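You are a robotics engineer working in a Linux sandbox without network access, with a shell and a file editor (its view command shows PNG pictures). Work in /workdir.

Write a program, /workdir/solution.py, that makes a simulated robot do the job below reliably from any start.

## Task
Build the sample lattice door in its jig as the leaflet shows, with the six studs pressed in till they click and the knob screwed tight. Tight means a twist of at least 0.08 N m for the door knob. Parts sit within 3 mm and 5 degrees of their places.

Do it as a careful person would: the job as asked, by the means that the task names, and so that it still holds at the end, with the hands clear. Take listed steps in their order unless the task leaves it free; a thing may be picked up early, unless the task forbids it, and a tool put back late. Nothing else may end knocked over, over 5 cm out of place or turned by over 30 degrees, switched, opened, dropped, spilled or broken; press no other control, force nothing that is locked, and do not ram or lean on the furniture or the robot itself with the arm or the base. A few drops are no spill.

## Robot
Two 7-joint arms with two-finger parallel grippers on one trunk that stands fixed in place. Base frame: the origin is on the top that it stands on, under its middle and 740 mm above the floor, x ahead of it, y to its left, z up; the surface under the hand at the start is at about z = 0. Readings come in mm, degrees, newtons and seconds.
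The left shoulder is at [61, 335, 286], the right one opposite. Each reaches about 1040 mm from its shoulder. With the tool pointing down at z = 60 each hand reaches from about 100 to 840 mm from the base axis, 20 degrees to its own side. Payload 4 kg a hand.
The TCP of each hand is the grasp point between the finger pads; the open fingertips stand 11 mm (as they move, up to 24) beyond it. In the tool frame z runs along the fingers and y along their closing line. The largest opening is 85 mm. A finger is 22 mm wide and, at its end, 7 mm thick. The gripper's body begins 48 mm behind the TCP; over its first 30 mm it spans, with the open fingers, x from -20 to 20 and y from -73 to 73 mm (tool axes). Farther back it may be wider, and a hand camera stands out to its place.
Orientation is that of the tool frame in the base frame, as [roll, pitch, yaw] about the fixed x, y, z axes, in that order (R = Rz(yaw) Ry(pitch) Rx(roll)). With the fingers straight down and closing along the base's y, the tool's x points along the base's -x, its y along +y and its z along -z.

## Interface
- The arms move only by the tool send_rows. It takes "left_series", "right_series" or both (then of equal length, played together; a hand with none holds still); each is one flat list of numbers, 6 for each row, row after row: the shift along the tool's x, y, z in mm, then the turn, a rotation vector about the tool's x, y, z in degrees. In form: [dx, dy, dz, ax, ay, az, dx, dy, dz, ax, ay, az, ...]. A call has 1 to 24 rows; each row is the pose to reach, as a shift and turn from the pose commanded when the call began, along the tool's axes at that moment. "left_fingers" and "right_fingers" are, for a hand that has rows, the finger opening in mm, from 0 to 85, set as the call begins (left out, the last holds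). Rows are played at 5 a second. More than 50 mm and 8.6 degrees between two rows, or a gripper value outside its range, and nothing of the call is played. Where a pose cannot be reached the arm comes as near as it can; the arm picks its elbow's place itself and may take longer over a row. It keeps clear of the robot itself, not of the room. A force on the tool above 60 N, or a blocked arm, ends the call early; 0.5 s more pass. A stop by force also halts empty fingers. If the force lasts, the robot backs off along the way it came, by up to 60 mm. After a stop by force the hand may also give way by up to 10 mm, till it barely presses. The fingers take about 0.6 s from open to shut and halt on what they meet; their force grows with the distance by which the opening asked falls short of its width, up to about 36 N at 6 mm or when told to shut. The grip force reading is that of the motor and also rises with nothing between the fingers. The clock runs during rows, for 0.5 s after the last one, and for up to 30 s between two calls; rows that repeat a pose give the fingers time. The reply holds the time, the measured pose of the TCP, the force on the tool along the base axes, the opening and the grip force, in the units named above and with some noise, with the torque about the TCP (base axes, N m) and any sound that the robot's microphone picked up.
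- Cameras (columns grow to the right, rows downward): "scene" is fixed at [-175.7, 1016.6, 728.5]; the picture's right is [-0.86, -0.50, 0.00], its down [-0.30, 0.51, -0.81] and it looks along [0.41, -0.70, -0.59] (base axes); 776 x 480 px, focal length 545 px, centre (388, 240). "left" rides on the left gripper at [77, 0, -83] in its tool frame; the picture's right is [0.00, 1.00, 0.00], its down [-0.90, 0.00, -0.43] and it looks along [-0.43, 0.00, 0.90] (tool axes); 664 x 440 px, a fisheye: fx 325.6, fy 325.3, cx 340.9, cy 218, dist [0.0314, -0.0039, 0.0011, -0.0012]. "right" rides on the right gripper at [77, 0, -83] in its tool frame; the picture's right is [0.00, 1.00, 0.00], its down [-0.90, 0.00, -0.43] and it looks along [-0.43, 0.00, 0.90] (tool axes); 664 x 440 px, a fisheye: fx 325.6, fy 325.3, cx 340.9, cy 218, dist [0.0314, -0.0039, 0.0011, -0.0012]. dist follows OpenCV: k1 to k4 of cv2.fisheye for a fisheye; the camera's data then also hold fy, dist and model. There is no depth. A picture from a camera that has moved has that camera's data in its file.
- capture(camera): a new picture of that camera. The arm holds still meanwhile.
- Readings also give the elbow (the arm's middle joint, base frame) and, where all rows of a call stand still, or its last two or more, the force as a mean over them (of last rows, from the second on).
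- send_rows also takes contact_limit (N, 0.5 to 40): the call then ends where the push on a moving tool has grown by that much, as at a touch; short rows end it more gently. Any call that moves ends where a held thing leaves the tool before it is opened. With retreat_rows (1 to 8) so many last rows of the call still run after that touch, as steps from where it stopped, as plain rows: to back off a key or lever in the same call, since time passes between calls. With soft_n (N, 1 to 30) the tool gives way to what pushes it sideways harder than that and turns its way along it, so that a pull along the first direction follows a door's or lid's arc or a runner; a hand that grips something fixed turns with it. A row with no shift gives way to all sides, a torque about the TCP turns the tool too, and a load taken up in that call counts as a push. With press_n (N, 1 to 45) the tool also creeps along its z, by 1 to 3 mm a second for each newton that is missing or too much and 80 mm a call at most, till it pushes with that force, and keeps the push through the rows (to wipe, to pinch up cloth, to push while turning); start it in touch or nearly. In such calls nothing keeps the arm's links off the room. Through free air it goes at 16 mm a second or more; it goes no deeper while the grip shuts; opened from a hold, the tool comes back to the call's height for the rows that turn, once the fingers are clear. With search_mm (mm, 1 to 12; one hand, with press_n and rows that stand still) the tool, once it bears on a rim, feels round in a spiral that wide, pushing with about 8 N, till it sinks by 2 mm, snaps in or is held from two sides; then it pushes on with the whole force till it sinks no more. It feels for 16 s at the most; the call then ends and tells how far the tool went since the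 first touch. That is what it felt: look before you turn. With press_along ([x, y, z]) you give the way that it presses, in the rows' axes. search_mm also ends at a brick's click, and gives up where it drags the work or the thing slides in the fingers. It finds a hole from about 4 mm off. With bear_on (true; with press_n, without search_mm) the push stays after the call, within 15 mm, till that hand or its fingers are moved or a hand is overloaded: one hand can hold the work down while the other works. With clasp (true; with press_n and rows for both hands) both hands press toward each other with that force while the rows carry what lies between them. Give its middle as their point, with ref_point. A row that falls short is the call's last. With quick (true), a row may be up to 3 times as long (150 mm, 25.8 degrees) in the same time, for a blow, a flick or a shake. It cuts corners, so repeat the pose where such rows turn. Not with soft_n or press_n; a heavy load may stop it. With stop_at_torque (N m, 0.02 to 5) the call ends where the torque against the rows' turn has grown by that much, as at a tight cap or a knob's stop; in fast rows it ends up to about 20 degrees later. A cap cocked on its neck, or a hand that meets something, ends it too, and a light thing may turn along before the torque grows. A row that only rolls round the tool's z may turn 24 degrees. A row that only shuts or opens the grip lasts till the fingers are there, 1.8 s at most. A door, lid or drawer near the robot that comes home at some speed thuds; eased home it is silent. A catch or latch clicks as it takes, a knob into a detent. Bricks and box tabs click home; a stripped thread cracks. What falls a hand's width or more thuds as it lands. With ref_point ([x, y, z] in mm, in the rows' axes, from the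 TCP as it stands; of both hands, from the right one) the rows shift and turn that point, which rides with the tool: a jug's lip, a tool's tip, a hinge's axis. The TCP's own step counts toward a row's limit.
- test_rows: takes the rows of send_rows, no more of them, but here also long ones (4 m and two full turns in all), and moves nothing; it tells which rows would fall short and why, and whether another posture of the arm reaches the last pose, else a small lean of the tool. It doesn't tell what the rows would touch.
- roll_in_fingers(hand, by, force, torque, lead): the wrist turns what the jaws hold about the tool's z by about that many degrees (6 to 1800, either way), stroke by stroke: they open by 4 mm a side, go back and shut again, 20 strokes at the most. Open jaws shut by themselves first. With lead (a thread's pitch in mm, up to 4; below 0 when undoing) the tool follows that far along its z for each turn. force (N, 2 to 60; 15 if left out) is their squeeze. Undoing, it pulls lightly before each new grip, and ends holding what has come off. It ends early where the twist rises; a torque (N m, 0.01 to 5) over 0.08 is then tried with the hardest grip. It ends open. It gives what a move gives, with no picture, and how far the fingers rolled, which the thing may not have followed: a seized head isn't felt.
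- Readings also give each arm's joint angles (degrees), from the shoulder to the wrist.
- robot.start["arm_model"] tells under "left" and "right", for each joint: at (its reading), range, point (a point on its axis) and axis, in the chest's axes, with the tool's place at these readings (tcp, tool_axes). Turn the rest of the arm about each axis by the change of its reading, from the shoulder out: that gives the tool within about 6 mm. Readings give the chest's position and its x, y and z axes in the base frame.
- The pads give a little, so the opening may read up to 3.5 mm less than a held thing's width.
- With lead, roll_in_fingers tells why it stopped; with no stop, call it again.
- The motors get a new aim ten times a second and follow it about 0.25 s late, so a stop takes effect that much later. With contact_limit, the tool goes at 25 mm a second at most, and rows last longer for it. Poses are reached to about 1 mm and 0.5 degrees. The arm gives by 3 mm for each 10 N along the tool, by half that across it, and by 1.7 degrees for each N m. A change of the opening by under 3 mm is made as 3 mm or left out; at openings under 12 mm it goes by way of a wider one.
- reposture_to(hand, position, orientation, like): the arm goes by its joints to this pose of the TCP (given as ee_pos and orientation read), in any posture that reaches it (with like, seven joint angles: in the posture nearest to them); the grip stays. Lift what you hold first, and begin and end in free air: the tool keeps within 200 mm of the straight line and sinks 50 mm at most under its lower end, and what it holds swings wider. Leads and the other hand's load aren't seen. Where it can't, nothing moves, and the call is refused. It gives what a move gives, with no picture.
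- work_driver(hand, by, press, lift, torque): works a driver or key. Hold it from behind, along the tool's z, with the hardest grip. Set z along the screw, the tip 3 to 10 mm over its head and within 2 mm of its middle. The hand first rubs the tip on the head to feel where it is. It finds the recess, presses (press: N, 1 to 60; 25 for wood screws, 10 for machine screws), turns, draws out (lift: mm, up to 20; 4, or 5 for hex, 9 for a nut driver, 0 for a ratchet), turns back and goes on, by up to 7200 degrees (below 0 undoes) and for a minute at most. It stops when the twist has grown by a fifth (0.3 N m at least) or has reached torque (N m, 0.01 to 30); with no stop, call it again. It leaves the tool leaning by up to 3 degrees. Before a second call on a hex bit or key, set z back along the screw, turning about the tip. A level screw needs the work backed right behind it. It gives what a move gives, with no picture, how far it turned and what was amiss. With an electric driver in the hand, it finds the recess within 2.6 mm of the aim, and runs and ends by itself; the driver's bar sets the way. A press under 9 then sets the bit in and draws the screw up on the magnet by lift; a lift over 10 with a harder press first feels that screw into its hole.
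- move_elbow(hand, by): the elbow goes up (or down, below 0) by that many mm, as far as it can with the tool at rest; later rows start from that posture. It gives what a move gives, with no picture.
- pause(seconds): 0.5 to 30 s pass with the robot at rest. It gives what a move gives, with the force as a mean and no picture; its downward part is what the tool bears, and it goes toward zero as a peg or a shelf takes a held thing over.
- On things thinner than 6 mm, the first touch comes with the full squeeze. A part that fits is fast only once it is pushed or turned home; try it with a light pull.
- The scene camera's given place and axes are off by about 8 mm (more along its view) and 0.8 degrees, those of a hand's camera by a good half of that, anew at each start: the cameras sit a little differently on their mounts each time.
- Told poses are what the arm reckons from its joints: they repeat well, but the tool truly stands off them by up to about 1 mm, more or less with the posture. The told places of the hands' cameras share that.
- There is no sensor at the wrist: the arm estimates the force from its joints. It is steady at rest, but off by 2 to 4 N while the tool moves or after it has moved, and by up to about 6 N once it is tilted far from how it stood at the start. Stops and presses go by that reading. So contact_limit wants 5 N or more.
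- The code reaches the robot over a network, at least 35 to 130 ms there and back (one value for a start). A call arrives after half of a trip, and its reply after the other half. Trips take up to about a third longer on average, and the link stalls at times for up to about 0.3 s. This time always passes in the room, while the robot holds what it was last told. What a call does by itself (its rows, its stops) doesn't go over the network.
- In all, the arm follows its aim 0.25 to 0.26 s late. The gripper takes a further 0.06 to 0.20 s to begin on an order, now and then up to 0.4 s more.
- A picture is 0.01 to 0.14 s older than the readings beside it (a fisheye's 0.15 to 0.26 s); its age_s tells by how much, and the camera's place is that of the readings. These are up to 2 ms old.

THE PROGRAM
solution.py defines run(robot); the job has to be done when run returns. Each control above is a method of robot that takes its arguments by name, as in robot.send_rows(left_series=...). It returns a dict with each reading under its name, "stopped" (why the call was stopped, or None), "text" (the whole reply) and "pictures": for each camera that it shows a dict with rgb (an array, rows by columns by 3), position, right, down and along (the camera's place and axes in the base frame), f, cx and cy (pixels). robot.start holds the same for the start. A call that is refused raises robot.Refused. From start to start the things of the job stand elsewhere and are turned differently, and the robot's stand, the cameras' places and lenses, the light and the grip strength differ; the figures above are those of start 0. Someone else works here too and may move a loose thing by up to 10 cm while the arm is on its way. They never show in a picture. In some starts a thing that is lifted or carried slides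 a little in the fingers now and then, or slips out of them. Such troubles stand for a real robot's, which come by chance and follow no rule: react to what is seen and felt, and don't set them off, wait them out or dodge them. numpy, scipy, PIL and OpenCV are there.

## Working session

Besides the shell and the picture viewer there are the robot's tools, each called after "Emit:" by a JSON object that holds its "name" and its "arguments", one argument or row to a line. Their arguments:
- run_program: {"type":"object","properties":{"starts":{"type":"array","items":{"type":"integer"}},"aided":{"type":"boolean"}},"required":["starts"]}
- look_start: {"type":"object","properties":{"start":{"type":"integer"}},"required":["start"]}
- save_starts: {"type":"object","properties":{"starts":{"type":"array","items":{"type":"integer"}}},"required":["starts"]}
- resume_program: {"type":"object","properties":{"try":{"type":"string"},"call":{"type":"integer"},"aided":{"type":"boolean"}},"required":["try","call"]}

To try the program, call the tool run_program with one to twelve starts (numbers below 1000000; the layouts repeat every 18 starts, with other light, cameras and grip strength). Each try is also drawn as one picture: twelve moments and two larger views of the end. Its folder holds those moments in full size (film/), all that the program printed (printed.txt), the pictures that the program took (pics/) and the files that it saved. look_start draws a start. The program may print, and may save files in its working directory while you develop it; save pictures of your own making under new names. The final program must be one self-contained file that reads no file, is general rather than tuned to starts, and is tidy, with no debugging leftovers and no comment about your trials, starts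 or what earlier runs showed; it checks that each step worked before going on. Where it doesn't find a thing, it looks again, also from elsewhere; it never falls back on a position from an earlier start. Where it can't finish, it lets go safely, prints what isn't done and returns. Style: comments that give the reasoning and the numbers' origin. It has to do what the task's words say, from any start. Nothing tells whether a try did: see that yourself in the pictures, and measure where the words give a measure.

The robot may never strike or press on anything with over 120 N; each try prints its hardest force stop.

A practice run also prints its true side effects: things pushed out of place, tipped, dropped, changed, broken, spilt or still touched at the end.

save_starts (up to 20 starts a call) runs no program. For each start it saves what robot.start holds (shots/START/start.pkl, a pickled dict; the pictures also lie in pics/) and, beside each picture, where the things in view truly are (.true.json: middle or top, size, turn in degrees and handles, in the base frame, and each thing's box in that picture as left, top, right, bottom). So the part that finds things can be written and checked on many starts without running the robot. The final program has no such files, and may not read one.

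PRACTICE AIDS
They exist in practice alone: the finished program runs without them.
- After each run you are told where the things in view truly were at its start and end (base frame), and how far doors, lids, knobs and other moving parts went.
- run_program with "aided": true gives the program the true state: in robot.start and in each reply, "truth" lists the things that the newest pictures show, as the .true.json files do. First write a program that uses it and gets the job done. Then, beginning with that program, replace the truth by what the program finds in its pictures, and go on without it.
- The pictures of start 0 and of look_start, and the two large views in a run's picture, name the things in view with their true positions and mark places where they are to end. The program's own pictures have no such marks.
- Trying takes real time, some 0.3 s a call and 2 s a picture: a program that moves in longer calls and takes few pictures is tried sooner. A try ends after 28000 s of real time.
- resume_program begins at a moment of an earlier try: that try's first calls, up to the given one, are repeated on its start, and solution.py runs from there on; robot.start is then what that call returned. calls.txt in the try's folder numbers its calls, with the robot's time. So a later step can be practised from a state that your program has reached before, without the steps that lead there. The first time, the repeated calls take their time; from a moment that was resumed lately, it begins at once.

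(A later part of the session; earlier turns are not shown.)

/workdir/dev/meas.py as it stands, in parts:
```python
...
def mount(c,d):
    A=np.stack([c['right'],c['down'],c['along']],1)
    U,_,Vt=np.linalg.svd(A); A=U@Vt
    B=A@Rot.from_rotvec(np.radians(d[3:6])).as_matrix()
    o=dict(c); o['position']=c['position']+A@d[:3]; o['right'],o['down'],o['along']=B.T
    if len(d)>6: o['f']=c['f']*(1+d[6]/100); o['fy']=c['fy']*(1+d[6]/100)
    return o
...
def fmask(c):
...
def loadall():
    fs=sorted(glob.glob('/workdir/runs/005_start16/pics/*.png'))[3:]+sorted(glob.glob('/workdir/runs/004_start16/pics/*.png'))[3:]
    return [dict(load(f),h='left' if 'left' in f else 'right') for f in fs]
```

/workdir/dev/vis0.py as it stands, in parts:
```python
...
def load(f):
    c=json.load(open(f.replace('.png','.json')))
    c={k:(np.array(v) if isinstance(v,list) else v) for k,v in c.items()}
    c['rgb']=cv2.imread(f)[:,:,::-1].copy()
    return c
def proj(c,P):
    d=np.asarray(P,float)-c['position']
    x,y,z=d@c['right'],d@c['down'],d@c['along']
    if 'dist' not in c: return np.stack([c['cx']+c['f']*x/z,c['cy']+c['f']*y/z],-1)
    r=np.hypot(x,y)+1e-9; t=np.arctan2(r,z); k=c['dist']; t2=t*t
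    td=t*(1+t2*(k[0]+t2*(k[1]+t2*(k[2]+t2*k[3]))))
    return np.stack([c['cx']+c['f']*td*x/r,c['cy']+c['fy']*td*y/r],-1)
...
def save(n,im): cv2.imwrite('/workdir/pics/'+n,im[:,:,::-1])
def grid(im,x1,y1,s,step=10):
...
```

```bash
cd /workdir/dev; python3 -c "
from meas import *
import pickle
d,cal,per,O=pickle.load(open('all.pk','rb'))
cs=[mount(c,cal[c['h']]) for c in loadall()]
x0,x1,y0,y1=80,660,-560,620;s=.7
xs=np.arange(x1,x0,-s); ys=np.arange(y1,y0,-s); Y,X=np.meshgrid(ys,xs); P=np.stack([X,Y,np.full_like(X,10)],-1)
best=np.full(X.shape,1e9); out=np.zeros(X.shape+(3,),np.uint8)
for c in cs:
    uv=proj(c,P).astype(np.float32); fm=cv2.remap(1-fmask(c),uv[...,0],uv[...,1],cv2.INTER_NEAREST)
    D=P-c['position']; sc=np.linalg.norm(D,axis=2)*.3+np.hypot(D[...,0],D[...,1]); sc[(fm==0)|(D@c['along']<0)|(np.hypot(uv[...,0]-c['cx'],uv[...,1]-c['cy'])>330)]=1e10
    im=cv2.remap(c['rgb'],uv[...,0],uv[...,1],cv2.INTER_LINEAR); k=sc<best; out[k]=im[k]; best[k]=sc[k]
save('a.png',grid(out,x1,y1,s,20))
"
```

```text
(no output)
```

View /workdir/pics/a.png

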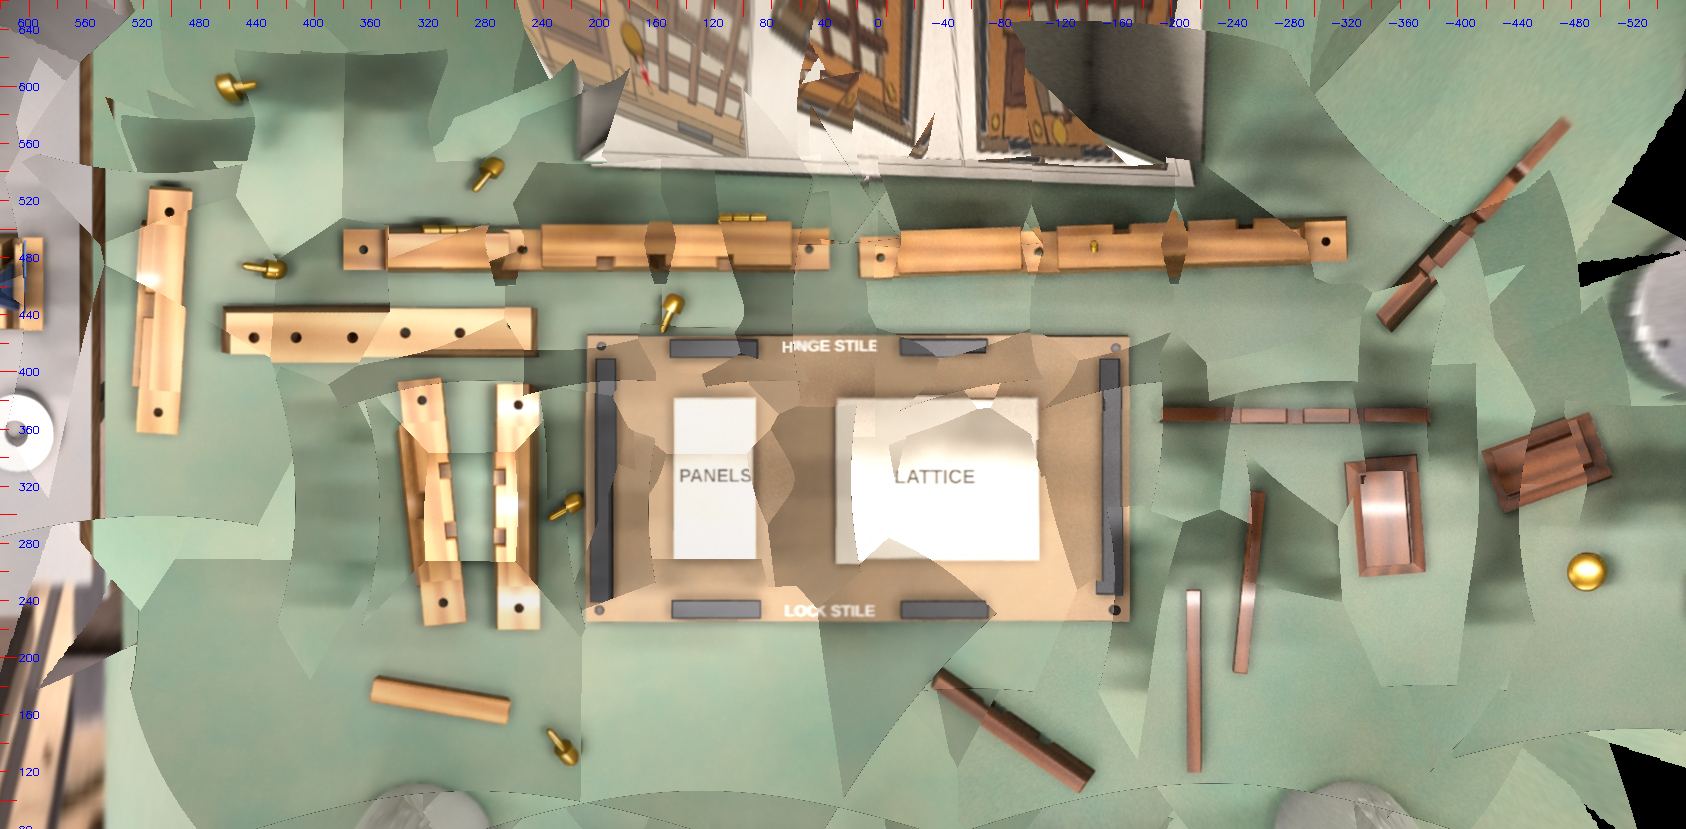

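```bash
cd /workdir/dev; cat > xb.py <<'EOF'
import math, pickle
import numpy as np, cv2
from scipy.spatial.transform import Rotation
np.set_printoptions(precision=1,suppress=True,linewidth=200)
HANDS=('left','right')
def rot(axis,deg):
    c,s=math.cos(math.radians(deg)),math.sin(math.radians(deg)); i,j=(axis+1)%3,(axis+2)%3
    T=np.eye(4); T[i,i]=T[j,j]=c; T[j,i]=s; T[i,j]=-s; return T
def rx(a): return rot(0,a)
def ry(a): return rot(1,a)
def rz(a): return rot(2,a)
def at(x=0.,y=0.,z=0.):
    T=np.eye(4); T[:3,3]=x,y,z; return T
inv=np.linalg.inv
DOWN=rx(180)
def turn_of(T): return np.degrees(Rotation.from_matrix(T[:3,:3]).as_rotvec())
def step_of(A,B):
    D=inv(A)@B; return np.r_[D[:3,3],turn_of(D)]
def from_step(v):
    T=at(*v[:3]); T[:3,:3]=Rotation.from_rotvec(np.radians(v[3:])).as_matrix(); return T
SH={'left':np.array([60,330,285.8]),'right':np.array([60,-330,285.8])}
SG={'left':np.array([-1,1,1,1,1,1,1.]),'right':np.array([1,1,-1,1,-1,1,-1.])}
L1,L2,L3=420.8,314.3,309.5
def ik(h,T):
    W=T[:3,3]-L3*T[:3,2]-SH[h]; c=(W@W-L1*L1-L2*L2)/(2*L1*L2)
    if abs(c)>1: return None
    q4=math.acos(c); q1=math.atan2(W[1],W[0]); q2=math.atan2(math.hypot(W[0],W[1]),W[2])-math.atan2(L2*math.sin(q4),L1+L2*c)
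    q1,q2,q4=np.degrees([q1,q2,q4]); M=(rz(q1)@ry(q2+q4)).T@T@rz(180)
    return np.array([q1,q2,0,q4,math.degrees(math.atan2(M[1,2],M[0,2])),math.degrees(math.acos(np.clip(M[2,2],-1,1))),math.degrees(math.atan2(M[2,1],-M[2,0]))])
def fk(h,q): return at(*SH[h])@rz(q[0])@ry(q[1])@at(z=L1)@rz(q[2])@ry(q[3])@at(z=L2)@rz(q[4])@ry(q[5])@rz(q[6]+180)@at(z=L3)
LOG=open('log.txt','w')
def log(*a): print(*a,file=LOG,flush=True)
class Arms:
    def __init__(s,robot):
        s.r=robot; s.now=robot.start; s.aim={h:s.told(h) for h in HANDS}
    def told(s,h):
        T=at(*s.now[h+'_ee_pos']); T[:3,:3]=Rotation.from_euler('xyz',s.now[h+'_orientation'],degrees=True).as_matrix(); return T
    def play(s,h,poses,fingers=None,**kw):
        for i in range(0,len(poses),24):
            ch=poses[i:i+24]; a={h+'_series':[float(v) for T in ch for v in step_of(s.aim[h],T)]}
            if fingers is not None: a[h+'_fingers']=float(fingers)
            s.now=s.r.send_rows(**a,**kw); s.aim[h]=ch[-1]
            if s.now['stopped'] or 'press_n' in kw or 'soft_n' in kw: s.aim[h]=s.told(h); break
        return s.now
    def line(s,h,T,step=48.,turn=8.4,hold=0,**kw):
        v=step_of(s.aim[h],T); n=max(1,math.ceil(max(np.linalg.norm(v[:3])/step,np.linalg.norm(v[3:])/turn)))
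        return s.play(h,[s.aim[h]@from_step(v*(i+1)/n) for i in range(n)]+[T]*hold,**kw)
    def swing(s,h,T,hold=1,**kw):
        q0,q1=ik(h,s.aim[h]),ik(h,T)
        for n in range(1,200):
            P=[fk(h,q0+(q1-q0)*i/n) for i in range(n+1)]
            for i,p in enumerate(P): p[2,3]=max(p[2,3],P[0][2,3]+(T[2,3]-P[0][2,3])*i/n)
            V=np.array([step_of(a,b) for a,b in zip(P,P[1:])])
            if np.linalg.norm(V[:,:3],axis=1).max()<48 and np.linalg.norm(V[:,3:],axis=1).max()<8.4: break
        return s.play(h,P[1:]+[T]*hold,**kw)
    def grip(s,h,w): return s.play(h,[s.aim[h]],w)
    def show(s,h,tag='',ref=None):
        L=s.now; T=s.told(h); C=s.aim[h] if ref is None else ref
        t=[l[:260] for l in L['text'].split('\n') if not l.startswith(('clock','left_','right_','chest','left joints','right joints','stops so far','stopped in row'))]
        log(tag,L['clock'],'d',T[:3,3]-C[:3,3],turn_of(T@inv(C)).round(2).tolist(),'F',L[h+'_force'],'M',L[h+'_moment'],'w',L[h+'_grip_width'],L[h+'_grasp_force'],'STOP' if L['stopped'] else '',t or '')
def flat(x,y,yaw,z=0): return at(x,y,z)@rz(yaw)
JIG=flat(325.55,19.9,-89.96,12)
POSE={'hs':(485.8,210,-89.99),'ls':(486.31,-151.79,-88.02),'kick':(444.96,506.22,86.39),'lock':(308.51,316.19,-84.32),'head':(305.32,259.87,-89.95),'lb':(370.16,-286.04,-90.05),'sb1':(252.34,-253.87,84.38),'sb2':(183.16,-215.58,-89.85),'sb3':(146.15,-86.39,-35.05),'p1':(297.64,-349.38,4.31),'p2':(336.88,-461.88,-70.67),'mu':(170.9,311.84,-99.79)}
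def up(T,z): return at(z=z)@T
def pick(b,h,name,G,w,H=70):
    T=flat(*POSE[name])@G
    b.line(h,up(b.aim[h],max(0,110-b.aim[h][2,3])))
    b.swing(h,up(T,H),fingers=w+12); b.line(h,up(T,25)); b.line(h,T,step=8,hold=1); b.show(h,name+' at',T)
    b.grip(h,0); b.show(h,'shut',T); b.line(h,up(T,H),step=25); b.show(h,'lift'); log(b.now[h+'_joint angles'])
EOF
cat > x1.py <<'EOF'
def run(robot):
    b=Arms(robot)
    b.swing('right',flat(300,-450,-30,200)@DOWN)
    h='left'; G=at(z=32.6)@DOWN
    pick(b,h,'hs',G,28)
    P=JIG@at(0,71,0)
    b.swing(h,up(P@G,58)); b.line(h,up(P@G,10),step=20,hold=1); b.show(h,'hover'); robot.capture(camera=h)
    for off in ((0,0,0),(1,0,0),(2,0,0),(-1,0,0),(-2,0,0),(0,1,0),(0,2,0),(0,-1,0),(0,-2,0),(0,0,.5),(0,0,-.5),(0,0,1)):
        T=P@flat(*off)@G
        b.line(h,up(T,8),hold=1); b.line(h,up(T,-3),step=2,contact_limit=6); b.show(h,'off %s'%(off,),P@G)
        if b.told(h)[2,3]>T[2,3]+1:
            b.play(h,[b.aim[h]]*8,press_n=10,soft_n=2); b.show(h,'   soft',P@G)
        b.line(h,up(b.aim[h],12),step=6); b.aim[h]=b.told(h)
    T=P@G
    b.line(h,up(T,8),hold=1); robot.capture(camera=h); b.line(h,up(T,-3),step=2,contact_limit=6); b.show(h,'final',T)
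    b.grip(h,38); b.show(h,'open',T); b.line(h,up(T,60),hold=1); robot.capture(camera=h)
EOF
cat xb.py x1.py > ../solution.py
```

```text
(no output)
```

Emit:
{"name": "run_program", "arguments": {
  "starts": [16]
}}

```text
start 16: the program ran to its end; ended at 85 s after 61 calls; force stops 0; side effects: none; picture: runs/008_start16/film.png
truly, at the start (base frame, mm): hinge stile middle [487.0, 210.0, 11.0], turned -90.0 degrees; lock stile middle [485.0, -152.0, 16.0], turned -88.0 degrees; kick rail middle [445.0, 509.0, 10.0], turned 86.0 degrees; lock rail middle [308.0, 319.0, 10.0], turned -84.0 degrees; head rail middle [305.0, 260.0, 10.0], turned -90.0 degrees; muntin middle [170.0, 313.0, 6.0], turned -100.0 degrees; raised panel middle [297.0, -349.0, 9.0], turned 4.0 degrees; long lattice bar middle [369.0, -286.0, 6.0], turned -90.0 degrees; raised panel middle [337.0, -461.0, 9.0], turned -71.0 degrees; long lattice bar middle [503.0, -410.0, 6.0], turned -43.0 degrees; short lattice bar middle [146.0, -86.0, 6.0], turned -35.0 degrees; short lattice bar middle [183.0, -215.0, 6.0], turned -90.0 degrees; short lattice bar middle [252.0, -253.0, 6.0], turned 84.0 degrees; door stud middle [137.0, 228.0, 7.0], turned 39.0 degrees; door stud middle [304.0, 224.0, 7.0], turned 30.0 degrees; door stud middle [441.0, 151.0, 7.0], turned 156.0 degrees
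truly, at the end (base frame, mm): hinge stile middle [398.0, 20.0, 23.0], turned -90.0 degrees; lock stile middle [485.0, -152.0, 16.0], turned -88.0 degrees; kick rail middle [445.0, 509.0, 10.0], turned 86.0 degrees; lock rail middle [308.0, 319.0, 10.0], turned -84.0 degrees; head rail middle [305.0, 260.0, 10.0], turned -90.0 degrees; muntin middle [170.0, 313.0, 6.0], turned -100.0 degrees; raised panel middle [297.0, -349.0, 9.0], turned 4.0 degrees; long lattice bar middle [369.0, -286.0, 6.0], turned -90.0 degrees; raised panel middle [337.0, -461.0, 9.0], turned -71.0 degrees; long lattice bar middle [503.0, -410.0, 6.0], turned -43.0 degrees; short lattice bar middle [146.0, -86.0, 6.0], turned -35.0 degrees; short lattice bar middle [183.0, -215.0, 6.0], turned -90.0 degrees; short lattice bar middle [252.0, -253.0, 6.0], turned 84.0 degrees; door stud middle [137.0, 228.0, 7.0], turned 39.0 degrees; door stud middle [304.0, 224.0, 7.0], turned 30.0 degrees; door stud middle [441.0, 151.0, 7.0], turned 156.0 degrees
```

```bash
cd /workdir/runs/008_start16; cut -c1-250 log.txt; ls pics | grep png; python3 -c "
import cv2,glob,numpy as np
fs=sorted(glob.glob('pics/*left.png'))[1:]
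cv2.imwrite('/workdir/pics/a.png',np.hstack([cv2.imread(f) for f in fs]))"
```

```text
hs at 12.7 d [ 0.3 -0.4 -0.4] [-0.3, -0.1, -0.11] F [-1.0, -0.9, -0.3] M [0.24, -0.31, 0.09] w 39.7 0.0  
shut 13.9 d [ 0.3 -0.4 -0.3] [-0.2, 0.0, -0.11] F [-1.1, -0.5, -1.0] M [0.45, -0.14, -0.02] w 27.9 41.7  
lift 15.0 d [-0.2  0.3  0.4] [-0.3, 0.0, -0.11] F [0.1, 0.9, -2.1] M [-0.03, -0.1, -0.07] w 27.9 42.3  
[10.1, 32.8, -7.7, 104.0, 5.7, 43.4, 69.4]
hover 18.1 d [-0.1  0.5 -0.2] [0.0, -0.1, -0.04] F [-1.2, -0.4, -1.3] M [-0.11, -0.3, -0.05] w 27.9 41.6  
off (0, 0, 0) 21.2 d [-0.4  0.1 -0.4] [-0.1, -0.1, -0.04] F [-0.7, 2.0, 0.5] M [-0.13, -0.06, -0.17] w 27.9 41.1 STOP 
off (1, 0, 0) 24.6 d [ 0.6 -0.8  4.5] [-0.2, 0.3, 0.06] F [-1.2, -1.1, 0.1] M [0.39, -0.28, -0.14] w 27.9 42.0 STOP 
   soft 26.8 d [-0.3 -0.8  2.2] [-0.7, 0.4, 0.16] F [-1.7, 1.1, 9.0] M [0.49, -0.41, -0.09] w 27.9 41.8  
off (2, 0, 0) 30.5 d [-0.7 -0.2  2.4] [-0.3, -0.2, 0.16] F [-0.8, 2.5, -0.4] M [-0.2, -0.09, -0.04] w 27.9 41.7 STOP 
   soft 32.7 d [-0.7 -0.2  2.2] [-0.3, -0.1, 0.16] F [-1.3, 2.3, 8.8] M [-0.23, 0.01, -0.05] w 27.9 41.8  
off (-1, 0, 0) 36.2 d [0.2 0.8 4.2] [0.2, -0.0, -0.24] F [-1.4, -1.0, -1.3] M [0.04, -0.46, -0.02] w 27.9 41.9 STOP 
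   soft 38.4 d [-0.2  0.4  2.3] [0.1, 0.6, -0.14] F [-2.4, 0.7, 9.7] M [0.15, -0.49, 0.06] w 27.9 42.0  
off (-2, 0, 0) 42.2 d [-0.4  2.2  2.5] [0.2, 0.2, -0.04] F [1.4, -0.4, 0.2] M [0.27, 0.11, 0.05] w 27.9 41.7 STOP 
   soft 44.4 d [-0.4  2.1  2.5] [0.4, 0.1, -0.04] F [0.0, 0.6, 9.7] M [-0.03, 0.27, 0.12] w 27.9 41.6  
off (0, 1, 0) 47.9 d [ 0.5 -0.3  4. ] [-0.1, 0.3, -0.04] F [-1.8, 2.0, -0.2] M [-0.24, -0.32, 0.02] w 27.9 41.5 STOP 
   soft 50.0 d [-0.3  0.2 -0.5] [-0.0, 0.5, -0.04] F [-3.8, 2.8, 9.4] M [-0.11, -0.22, 0.07] w 27.9 42.1  
off (0, 2, 0) 53.5 d [1.6 0.5 5. ] [0.1, 0.2, -0.04] F [-0.6, -0.5, -1.2] M [0.06, -0.43, -0.01] w 27.9 41.6 STOP 
   soft 55.7 d [-0.3  0.2 -0.6] [0.1, 0.4, 0.06] F [-2.5, 1.6, 7.8] M [-0.07, -0.16, -0.01] w 27.9 41.8  
off (0, -1, 0) 59.4 d [-0.5 -0.1 -0.5] [0.1, 0.2, -0.04] F [-0.4, 0.6, 2.7] M [-0.04, -0.33, 0.33] w 27.9 42.3  
off (0, -2, 0) 63.3 d [-0.8 -0.4 -0.6] [0.1, 0.2, 0.06] F [-0.6, 0.7, -0.7] M [-0.15, -0.21, -0.18] w 27.9 42.0 STOP 
off (0, 0, 0.5) 67.1 d [-0.4 -0.2  3.1] [-0.3, -0.3, 0.46] F [0.0, 0.5, 0.0] M [-0.02, -0.09, 0.05] w 27.9 41.8 STOP 
   soft 69.2 d [-0.4 -0.2  1.8] [-0.8, 0.4, 0.26] F [-1.5, 1.0, 9.2] M [0.08, 0.05, 0.14] w 27.9 41.9  
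off (0, 0, -0.5) 73.4 d [-0.8 -0.  -0.4] [-0.1, -0.0, -0.04] F [-1.4, 0.5, 0.3] M [-0.06, -0.41, 0.11] w 27.9 42.3 STOP 
off (0, 0, 1) 77.0 d [-0.3 -0.   4.7] [-0.3, -0.1, 1.06] F [-0.8, 0.8, -2.0] M [-0.11, -0.31, -0.01] w 27.9 41.5 STOP 
   soft 79.2 d [-0.6 -0.7  2.2] [-0.0, 0.3, 0.56] F [-2.5, 1.7, 8.5] M [-0.17, -0.05, 0.07] w 27.9 42.0  
final 83.0 d [-0.4 -0.3  2.5] [-0.4, 0.1, 0.16] F [-0.1, 1.0, -2.3] M [-0.09, -0.26, -0.07] w 27.9 41.7 STOP 
open 83.9 d [ 0.2 -0.5  3.7] [-0.5, 0.1, 0.26] F [-0.7, 0.6, -1.2] M [-0.07, -0.24, -0.09] w 38.1 0.1  
000_left.png
000_right.png
000_scene.png
014_left.png
071_left.png
076_left.png
```

View /workdir/pics/a.png

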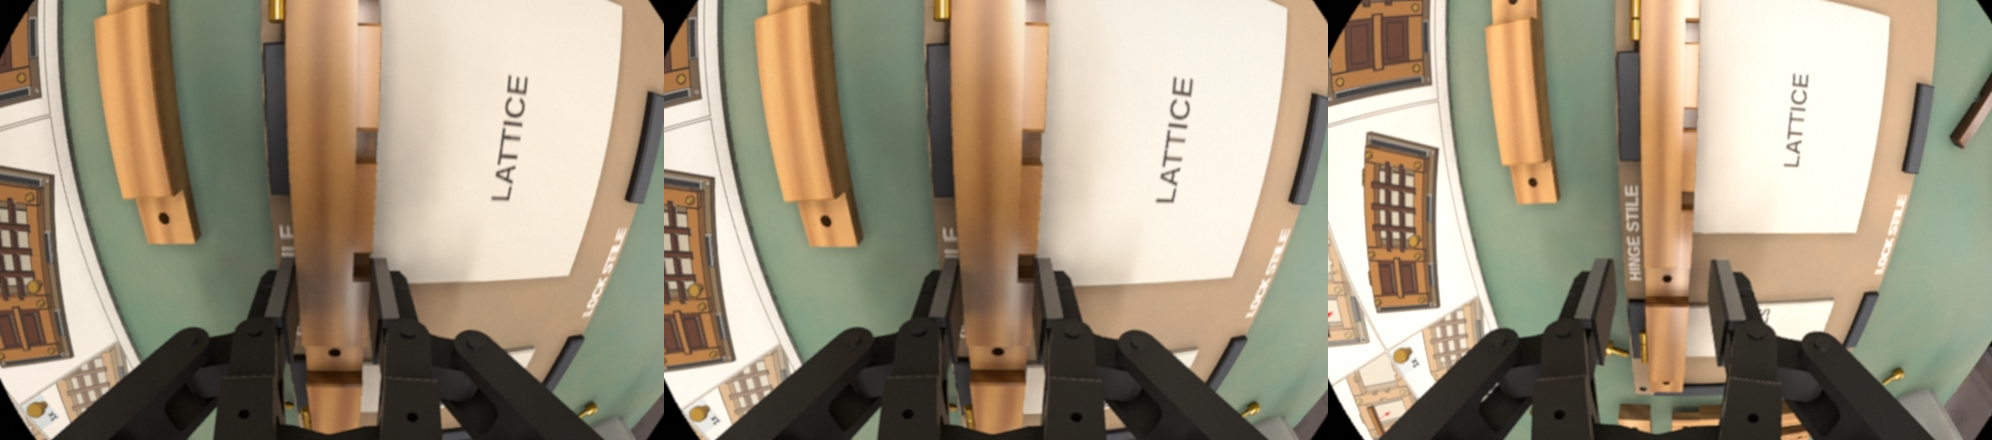

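```bash
cd /workdir/dev; cat > x2.py <<'EOF'
POSE['lb2']=(503.5,-410.3,-43)
PARK={'left':flat(300,500,30,200)@DOWN,'right':flat(300,-450,-30,200)@DOWN}
def dither(b,h,amp,yaw,n=24,press=6):
    C=b.aim[h]; P=[]
    for i in range(n):
        r=amp*min(1,(i+3)/12)*(i<n-2); a=i*2*math.pi/7
        P.append(C@flat(r*math.cos(a),r*math.sin(a),yaw*r/amp*math.sin(i*2*math.pi/4.5)))
    b.play(h,P,press_n=press)
def place(b,h,name,P,G,w,offs,depth,H=58):
    P=JIG@P; T=P@G
    b.swing(h,up(T,H)); b.line(h,up(T,depth+4),step=20,hold=1); b.show(h,'hover'); b.r.capture(camera=h)
    for off,mode in offs+[((0,0,0),'d')]:
        T=P@flat(*off)@G
        b.line(h,up(T,depth+3),hold=1); b.line(h,up(T,-2),step=2.5,contact_limit=6); b.show(h,'off %s'%(off,),P@G)
        if b.told(h)[2,3]>T[2,3]+1:
            if mode=='d': dither(b,h,2.5,.6)
            if mode=='s': b.play(h,[b.aim[h]]*2,press_n=10,search_mm=3)
            if mode=='g': b.play(h,[b.aim[h]]*8,press_n=10,soft_n=2)
            b.show(h,'   '+mode,P@G)
        if off!=(0,0,0): b.line(h,up(b.aim[h],depth+4),step=6); b.aim[h]=b.told(h)
    b.grip(h,w+8); b.show(h,'open',P@G); b.line(h,up(P@G,60),hold=1); b.r.capture(camera=h)
def g(z,yaw): return at(z=z)@rz(yaw)@DOWN
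def run(robot):
    b=Arms(robot)
    b.swing('left',PARK['left'])
    pick(b,'right','ls',g(32.6,180),28)
    place(b,'right','ls',at(0,-71,0),g(32.6,180),28,[((1.5,0,0),'d'),((-1.5,1,.4),'d'),((1.5,0,0),'s'),((-1.5,1,.4),'s')],5)
    b.swing('right',PARK['right'])
    pick(b,'left','head',g(36.2,90),28)
    place(b,'left','head',at(156,0,0),g(36.2,90),28,[((1,0,0),'g'),((-1.5,0,0),'g'),((0,1,0),'g'),((0,-1.5,0),'d'),((-1.5,1.5,.8),'d'),((1.5,-1.5,.8),'s')],10)
    pick(b,'left','lock',g(36.2,90),28)
    place(b,'left','lock',at(-45,0,0),g(36.2,90),28,[((1,0,0),'g'),((0,1,0),'g'),((-1.5,1.5,.8),'d'),((1.5,-1.5,.8),'s')],10)
    pick(b,'left','kick',g(36.2,-90),28)
    place(b,'left','kick',at(-156,0,0),g(36.2,-90),28,[],10)
    b.swing('left',PARK['left'])
EOF
cat xb.py x2.py > ../solution.py; python3 -c "
exec(open('xb.py').read().replace(\"open('log.txt','w')\",'None')); exec(open('x2.py').read())
for h,n,P,G in (('right','ls',at(0,-71,0),g(32.6,180)),('left','head',at(156,0,0),g(36.2,90)),('left','lock',at(-45,0,0),g(36.2,90)),('left','kick',at(-156,0,0),g(36.2,-90))):
    print(n,ik(h,flat(*POSE[n])@G),ik(h,JIG@P@G))
"
```

```text
ls [ 22.7  41.9   0.  102.9  -0.   35.2 -69.3] [ 60.9  35.7   0.  114.8  -0.   29.5 -29.1]
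head [-16.   28.6   0.  141.6  -0.    9.9 -16. ] [-60.3  47.    0.   86.3  -0.   46.8 -60.4]
lock [ -3.2  28.3   0.  142.7  -0.    9.   -8.9] [-45.   33.4   0.  119.4  -0.   27.2 -45. ]
kick [ 24.6  38.5   0.  110.6  -0.   30.9  28.2] [-30.1  28.9   0.  131.9   0.   19.3 149.8]
```

```bash
cd /workdir/dev; python3 - <<'EOF'
s=open('xb.py').read()
s=s.replace("LOG=open","""def polar(h,T):
    W=T[:3,3]-L3*T[:3,2]-SH[h]; az=math.degrees(math.atan2(W[1],W[0])); M=rz(-az)@T; u=M[:3,2]
    lean=np.array([u[1],-u[0],0]); lean*=math.degrees(math.acos(np.clip(-u[2],-1,1)))/max(np.linalg.norm(lean),1e-9)
    N=from_step(np.r_[0,0,0,-lean])@M
    return np.array([az,math.hypot(W[0],W[1]),T[2,3],lean[0],lean[1],math.degrees(math.atan2(N[1,0],N[0,0]))])
def unpolar(h,v):
    T=at(*SH[h][:2])@rz(v[0])@at(v[1])@from_step(np.r_[0,0,0,v[3],v[4],0])@rz(v[5])@DOWN@at(z=L3); T[2,3]=v[2]; return T
LOG=open""")
s=s.replace("q0,q1=ik(h,s.aim[h]),ik(h,T)","q0,q1=polar(h,s.aim[h]),polar(h,T)").replace("P=[fk(h,q0+(q1-q0)*i/n) for i in range(n+1)]\n            for i,p in enumerate(P): p[2,3]=max(p[2,3],P[0][2,3]+(T[2,3]-P[0][2,3])*i/n)","P=[unpolar(h,q0+(q1-q0)*i/n) for i in range(n+1)]")
open('xb.py','w').write(s)
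s=open('x2.py').read()
s=s.replace("    b.swing('left',PARK['left'])\n    pick","""    b.swing('left',PARK['left'])
    for ser in ([0,0,50,0,0,0],[0,0,50,0,0,0,900,0,0,0,0,0],[0,0,0,0,0,120,0,0,0,0,0,170,0,0,0,0,0,240],[-200,0,150,0,0,0]): log(robot.test_rows(left_series=ser))
    pick""")
open('x2.py','w').write(s)
exec(open('xb.py').read().replace("open('log.txt','w')",'None'))
T=at(300,100,50)@rz(40)@DOWN@ry(50)@rx(10); print(polar('left',T),np.abs(unpolar('left',polar('left',T))-T).max())
EOF
cat xb.py x2.py > ../solution.py
```

```text
[-77.2 432.   50.   38.8  32.7 121.9] 1.1368683772161603e-13
```

Emit:
{"name": "resume_program", "arguments": {
  "try": "008_start16",
  "call": 61
}}

```text
start 16: the program ran to its end; ended at 316 s after 122 calls; force stops 0; side effects: none; picture: runs/009_start16/film.png
truly, at the start (base frame, mm): hinge stile middle [487.0, 210.0, 11.0], turned -90.0 degrees; lock stile middle [485.0, -152.0, 16.0], turned -88.0 degrees; kick rail middle [445.0, 509.0, 10.0], turned 86.0 degrees; lock rail middle [308.0, 319.0, 10.0], turned -84.0 degrees; head rail middle [305.0, 260.0, 10.0], turned -90.0 degrees; muntin middle [170.0, 313.0, 6.0], turned -100.0 degrees; raised panel middle [297.0, -349.0, 9.0], turned 4.0 degrees; long lattice bar middle [369.0, -286.0, 6.0], turned -90.0 degrees; raised panel middle [337.0, -461.0, 9.0], turned -71.0 degrees; long lattice bar middle [503.0, -410.0, 6.0], turned -43.0 degrees; short lattice bar middle [146.0, -86.0, 6.0], turned -35.0 degrees; short lattice bar middle [183.0, -215.0, 6.0], turned -90.0 degrees; short lattice bar middle [252.0, -253.0, 6.0], turned 84.0 degrees; door stud middle [137.0, 228.0, 7.0], turned 39.0 degrees; door stud middle [304.0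, 224.0, 7.0], turned 30.0 degrees; door stud middle [441.0, 151.0, 7.0], turned 156.0 degrees
truly, at the end (base frame, mm): hinge stile middle [398.0, 20.0, 23.0], turned -90.0 degrees; lock stile middle [254.0, 20.0, 28.0], turned -90.0 degrees; kick rail middle [324.0, 173.0, 22.0], turned -90.0 degrees; lock rail middle [325.0, 67.0, 22.0], turned -90.0 degrees; head rail middle [325.0, -136.0, 22.0], turned -90.0 degrees; muntin middle [170.0, 313.0, 6.0], turned -100.0 degrees; raised panel middle [297.0, -349.0, 9.0], turned 4.0 degrees; long lattice bar middle [369.0, -286.0, 6.0], turned -90.0 degrees; raised panel middle [337.0, -461.0, 9.0], turned -71.0 degrees; long lattice bar middle [503.0, -410.0, 6.0], turned -43.0 degrees; short lattice bar middle [146.0, -86.0, 6.0], turned -35.0 degrees; short lattice bar middle [183.0, -215.0, 6.0], turned -90.0 degrees; short lattice bar middle [252.0, -253.0, 6.0], turned 84.0 degrees; door stud middle [137.0, 228.0, 7.0], turned 39.0 degrees; door stud middle [304.0, 224.0, 7.0], turned 30.0 degrees; door stud middle [441.0, 151.0, 7.0], turned 156.0 degrees
```

```bash
cd /workdir/runs/009_start16; head -4 log.txt | cut -c1-900; tail -n +5 log.txt | sed -e 's/ M \[[^]]*\]//' | grep -v '^lift\|^hover\|^shut' | cut -c1-330
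```

```text
{'stopped': None, 'text': 'every row is in reach', 'every row is in reach': '', 'pictures': {}}
{'stopped': None, 'text': 'left hand would fall short: row 2 (row 2: joint 4 at its end (1 is at the shoulder); short by 486.0 mm and 0.0 degrees; no clear posture reaches the last pose from here)', 'left hand would fall short': 'row 2 (row 2: joint 4 at its end (1 is at the shoulder); short by 486.0 mm and 0.0 degrees; no clear posture reaches the last pose from here)', 'pictures': {}}
{'stopped': None, 'text': 'every row is in reach', 'every row is in reach': '', 'pictures': {}}
{'stopped': None, 'text': 'left hand would fall short: row 1 (row 1: joint 4 at its end (1 is at the shoulder); short by 112.0 mm and 0.0 degrees; no clear posture reaches the last pose from here; it does with the tool turned by [-29.0, 8.0, 0.0] degrees about the base axes)', 'left hand would fall short': 'row 1 (row 1: joint 4 at its end (1 is at the shoulder); short by 112.0 mm and 0.0 degrees; no clear posture reaches the last pose from here; it does with the tool turned by [-29.0, 8.0, 0.0] degrees about the base axes)', 'pictures': {}}
ls at 96.5 d [ 0.3 -0.4 -0.7] [0.0, -0.1, 0.12] F [-0.2, 0.6, 1.7] w 39.7 0.0  
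[7.4, 36.9, -23.1, 99.6, 18.7, 47.3, 53.0]
off (1.5, 0, 0) 104.9 d [-0.3 -0.5  2. ] [-0.3, -0.0, 0.16] F [0.6, 2.6, 2.1] w 27.9 41.9 STOP 
   d 110.2 d [-0.4 -0.7 -0.3] [0.1, 0.1, -0.04] F [-1.9, 3.3, 2.9] w 27.9 42.0  
off (-1.5, 1, 0.4) 113.5 d [1.2 0.1 4.5] [-0.4, -0.1, 0.36] F [0.0, 1.2, 0.5] w 27.9 41.6 STOP 
   d 118.9 d [-0.1  0.1 -0.3] [-0.8, 0.2, 0.06] F [-2.5, 0.9, 4.7] w 27.9 41.5  
off (1.5, 0, 0) 122.4 d [-0.7 -0.4  1.7] [-0.2, -0.1, -0.04] F [-0.6, 2.2, 0.9] w 27.9 41.6 STOP 
   s 139.6 d [-0.4  0.5 -0.8] [-0.1, 0.2, 0.76] F [1.6, 2.6, 10.0] w 27.9 42.1  ['the right tool went since the first touch: [0.2, 0.9, -0.3]']
off (-1.5, 1, 0.4) 143.0 d [-1.   0.2  4.9] [-0.71, 0.49, 1.56] F [0.2, 0.3, 0.2] w 27.9 41.8 STOP 
   s 152.1 d [-1.   0.2 -0.6] [-1.2, 0.1, -0.24] F [0.3, 0.8, 1.9] w 27.9 41.8 STOP ['the right tool went since the first touch: [-0.2, 0.3, -4.4]']
off (0, 0, 0) 155.6 d [-0.4 -0.1  1.1] [-0.1, 0.1, -0.04] F [-0.6, 1.8, 1.9] w 27.9 41.5 STOP 
   d 160.9 d [-0.5  0.1 -0.9] [0.0, 0.0, -0.04] F [0.5, 0.8, 4.7] w 27.9 41.5  
open 162.8 d [-0.5  0.1 -0.9] [0.0, 0.0, -0.04] F [1.0, 0.6, 0.5] w 36.3 0.0  
head at 172.9 d [-0.2 -0.1  0.9] [0.0, 0.0, -0.15] F [-0.8, 0.3, 0.3] w 41.2 0.1  
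[19.4, 14.4, 4.4, 137.1, -2.4, 28.6, -12.5]
off (1, 0, 0) 182.1 d [-2.4 -2.   8.4] [0.0, 0.4, -0.64] F [-1.0, 0.4, -0.6] w 27.9 42.2 STOP 
   g 184.2 d [-2.2 -2.   8.4] [-0.2, 0.3, -0.64] F [-1.7, 1.6, 10.5] w 27.9 41.6  
off (-1.5, 0, 0) 187.8 d [0.1 0.7 9.8] [0.0, -0.4, 0.06] F [-1.1, -1.5, -0.7] w 27.9 42.1 STOP 
   g 189.9 d [-0.4  0.4  1.5] [-0.0, 0.1, 0.26] F [0.1, -2.2, 1.3] w 27.9 42.1  
off (0, 1, 0) 193.7 d [1.3 0.3 7.6] [0.2, -0.7, 0.06] F [0.0, 1.1, -2.3] w 27.9 41.9 STOP 
   g 195.9 d [ 1.  -0.2  5.1] [-0.0, -0.6, -0.14] F [-1.8, 2.7, 9.2] w 27.9 41.7  
off (0, -1.5, 0) 199.8 d [-1.1  0.1  0.1] [-0.1, 0.2, -0.44] F [0.7, 2.0, 3.2] w 27.9 42.1  
off (-1.5, 1.5, 0.8) 203.3 d [0.2 1.3 8.1] [0.3, 0.4, 0.96] F [-3.7, 2.3, 0.8] w 27.9 42.1 STOP 
   d 208.7 d [-0.3  1.2  4.2] [0.1, 0.2, 1.06] F [-5.5, 1.4, 5.7] w 27.9 41.6  
off (1.5, -1.5, 0.8) 212.8 d [-1.3 -0.8  3.6] [-0.0, -0.0, 0.46] F [0.0, 0.2, -2.3] w 27.9 41.9 STOP 
   s 222.9 d [ 0.   0.6 -2.2] [0.3, 0.6, 0.36] F [-0.4, -1.0, -0.8] w 27.9 41.6 STOP ['the left tool went since the first touch: [1.0, 1.1, -4.4]']
off (0, 0, 0) 226.5 d [-0.3  0.2  5.7] [0.1, 0.1, -0.14] F [-0.7, 0.4, -1.6] w 27.9 41.4 STOP 
   d 231.9 d [ 0.   0.1 -2.4] [-0.0, 0.2, 0.16] F [-1.5, 0.2, 5.7] w 27.9 41.7  
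open 233.8 d [-0.1  0.3 -2.5] [-0.0, 0.2, 0.36] F [-0.6, -1.0, -0.6] w 36.0 0.0  
lock at 241.8 d [ 0.9 -0.3 -3.7] [0.01, -0.1, -0.18] F [-0.6, -0.4, -0.8] w 40.0 0.1  
[7.1, 14.5, 5.2, 138.5, -2.9, 27.0, -4.9]
off (1, 0, 0) 250.4 d [ 0.4 -0.3  2.3] [0.1, 0.1, -0.04] F [-0.8, 0.1, -0.7] w 27.9 41.7 STOP 
   g 252.5 d [ 0.6 -0.3  2.3] [0.1, 0.0, -0.04] F [-0.9, 1.3, 7.6] w 27.9 41.9  
off (0, 1, 0) 255.9 d [ 1.2  0.1 11.1] [0.1, 0.1, -0.04] F [0.1, 0.8, -1.7] w 27.9 42.3 STOP 
   g 258.0 d [ 0.9 -0.5  2.1] [0.4, 0.0, -0.04] F [-1.0, 1.0, 8.7] w 27.9 41.6  
off (-1.5, 1.5, 0.8) 261.2 d [ 1.4  0.9 11.6] [0.0, -0.0, 0.96] F [-1.0, -0.4, 0.5] w 27.9 41.4 STOP 
   d 266.6 d [1.2 0.3 1.5] [-0.3, -0.1, 0.66] F [-2.6, -0.1, 4.5] w 27.9 42.0  
off (1.5, -1.5, 0.8) 269.9 d [ 0.2 -2.3 11.6] [0.2, -0.4, 0.56] F [2.4, -1.4, -0.1] w 27.9 42.0 STOP 
   s 275.9 d [-0.1  0.1  1.3] [0.2, -0.6, 0.06] F [1.1, 1.6, 0.6] w 27.9 41.5 STOP ['the left tool went since the first touch: [-0.3, 2.5, -10.2]']
off (0, 0, 0) 279.2 d [0.5 0.  9.9] [0.0, 0.0, 0.06] F [0.1, 1.2, -2.0] w 27.9 42.7 STOP 
   d 284.6 d [ 0.8 -0.2  0.8] [-0.2, -0.0, -0.04] F [1.3, 0.5, 3.5] w 27.9 42.0  
open 286.0 d [ 0.4 -0.2  0.7] [-0.2, -0.0, -0.04] F [-0.5, 0.7, 0.1] w 36.0 0.0  
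kick at 294.8 d [-2.   0.2 -2.1] [0.01, 0.1, 0.11] F [-0.3, -0.6, 0.4] w 40.0 0.1  
[-24.0, 30.4, 1.2, 107.9, -0.9, 41.8, 29.2]
off (0, 0, 0) 306.9 d [-0.1  0.  -2.1] [0.0, -0.4, 0.16] F [2.9, 0.1, 0.4] w 27.9 41.9 STOP 
open 308.3 d [-1.   0.1 -2.2] [0.1, 0.1, 0.16] F [-0.2, 0.2, 0.3] w 36.0 0.0  
```

```bash
cd /workdir/dev; python3 -c "
from meas import *
import pickle
d,cal,per,O=pickle.load(open('all.pk','rb'))
cs=[mount(c,cal[c['h']]) for c in loadall()]
def view(c,P,half=22,n=220):
    a=np.array(P,float)-c['position']; a/=np.linalg.norm(a); r=np.cross(a,[0,0,1.]); r/=np.linalg.norm(r); dn=np.cross(a,r)
    u,v=np.meshgrid(np.linspace(-half,half,n),np.linspace(-half,half,n)); m=proj(c,P+u[...,None]*r+v[...,None]*dn).astype(np.float32)
    im=cv2.remap(c['rgb'],m[...,0],m[...,1],cv2.INTER_CUBIC); cv2.putText(im,'%d el%d'%(np.linalg.norm(np.array(P)-c['position']),-np.degrees(np.arcsin(a[2]))),(3,12),0,.4,(255,0,0)); return im
rows=[]
for P in ([441,151,7],[304,224,7],[473,433,7],[260,-494,14],[487,-143,26]):
    k=[]
    for c in cs:
        uv=proj(c,np.array(P,float))
        if 20<uv[0]<640 and 20<uv[1]<420 and not fmask(c)[int(uv[1]),int(uv[0])]: k.append((np.linalg.norm(c['position']-P),c))
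    k.sort(key=lambda t:t[0]); ims=[view(c,P) for _,c in k[:7]]; rows.append(np.hstack(ims+[np.zeros_like(ims[0])]*(7-len(ims))))
save('a.png',np.vstack(rows))
"
```

```text
(no output)
```

View /workdir/pics/a.png

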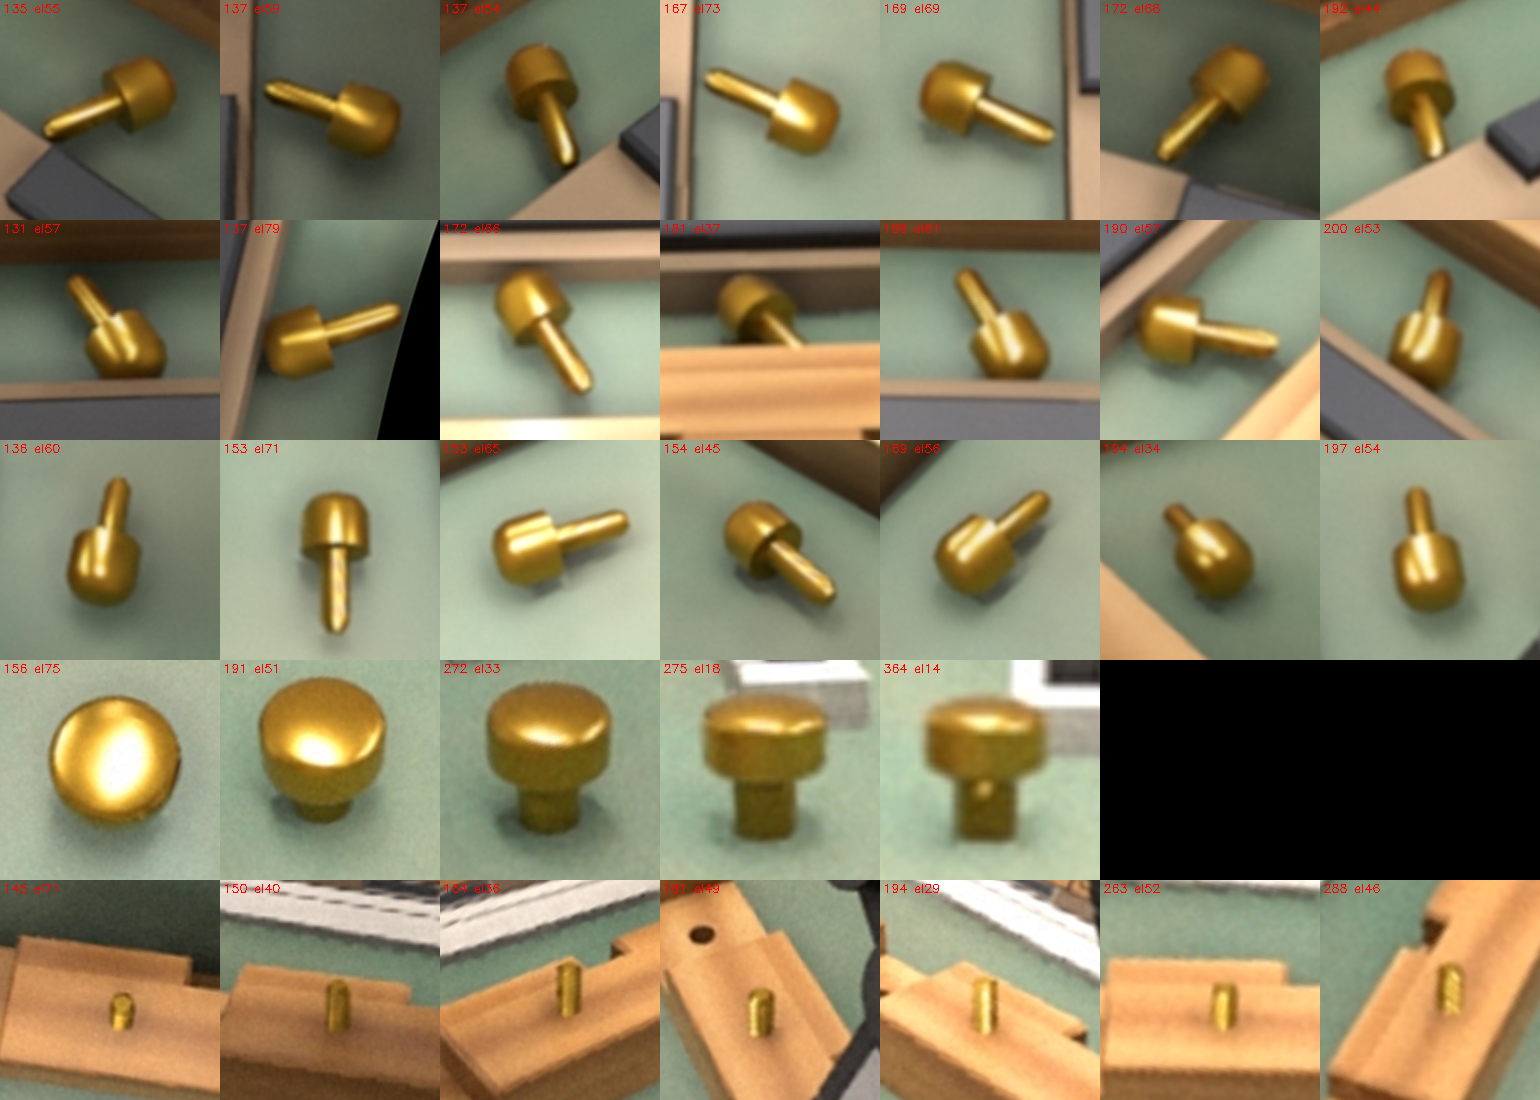

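```bash
cd /workdir/dev; python3 -c "
from meas import *
fs=sorted(glob.glob('../runs/007_start5/pics/*.png')); print(fs)
cs=[load(f) for f in fs if 'right' in f or 'scene' in f]
for c in cs: print(c['position'],c['along'],c['right'])
save('a.png',np.hstack([c['rgb'][:440] for c in cs]))
"
```

```text
['../runs/007_start5/pics/000_left.png', '../runs/007_start5/pics/000_right.png', '../runs/007_start5/pics/000_scene.png', '../runs/007_start5/pics/004_left.png', '../runs/007_start5/pics/005_right.png']
[297.9  42.8 395.4] [ 0.43  0.   -0.9 ] [-0.  1. -0.]
[-124.6 1346.3  852.4] [ 0.26 -0.64 -0.72] [-0.93 -0.37  0.  ]
[ 490.8 -506.7  460.9] [-0.05 -0.11 -0.99] [ 0.21 -0.97  0.09]
```

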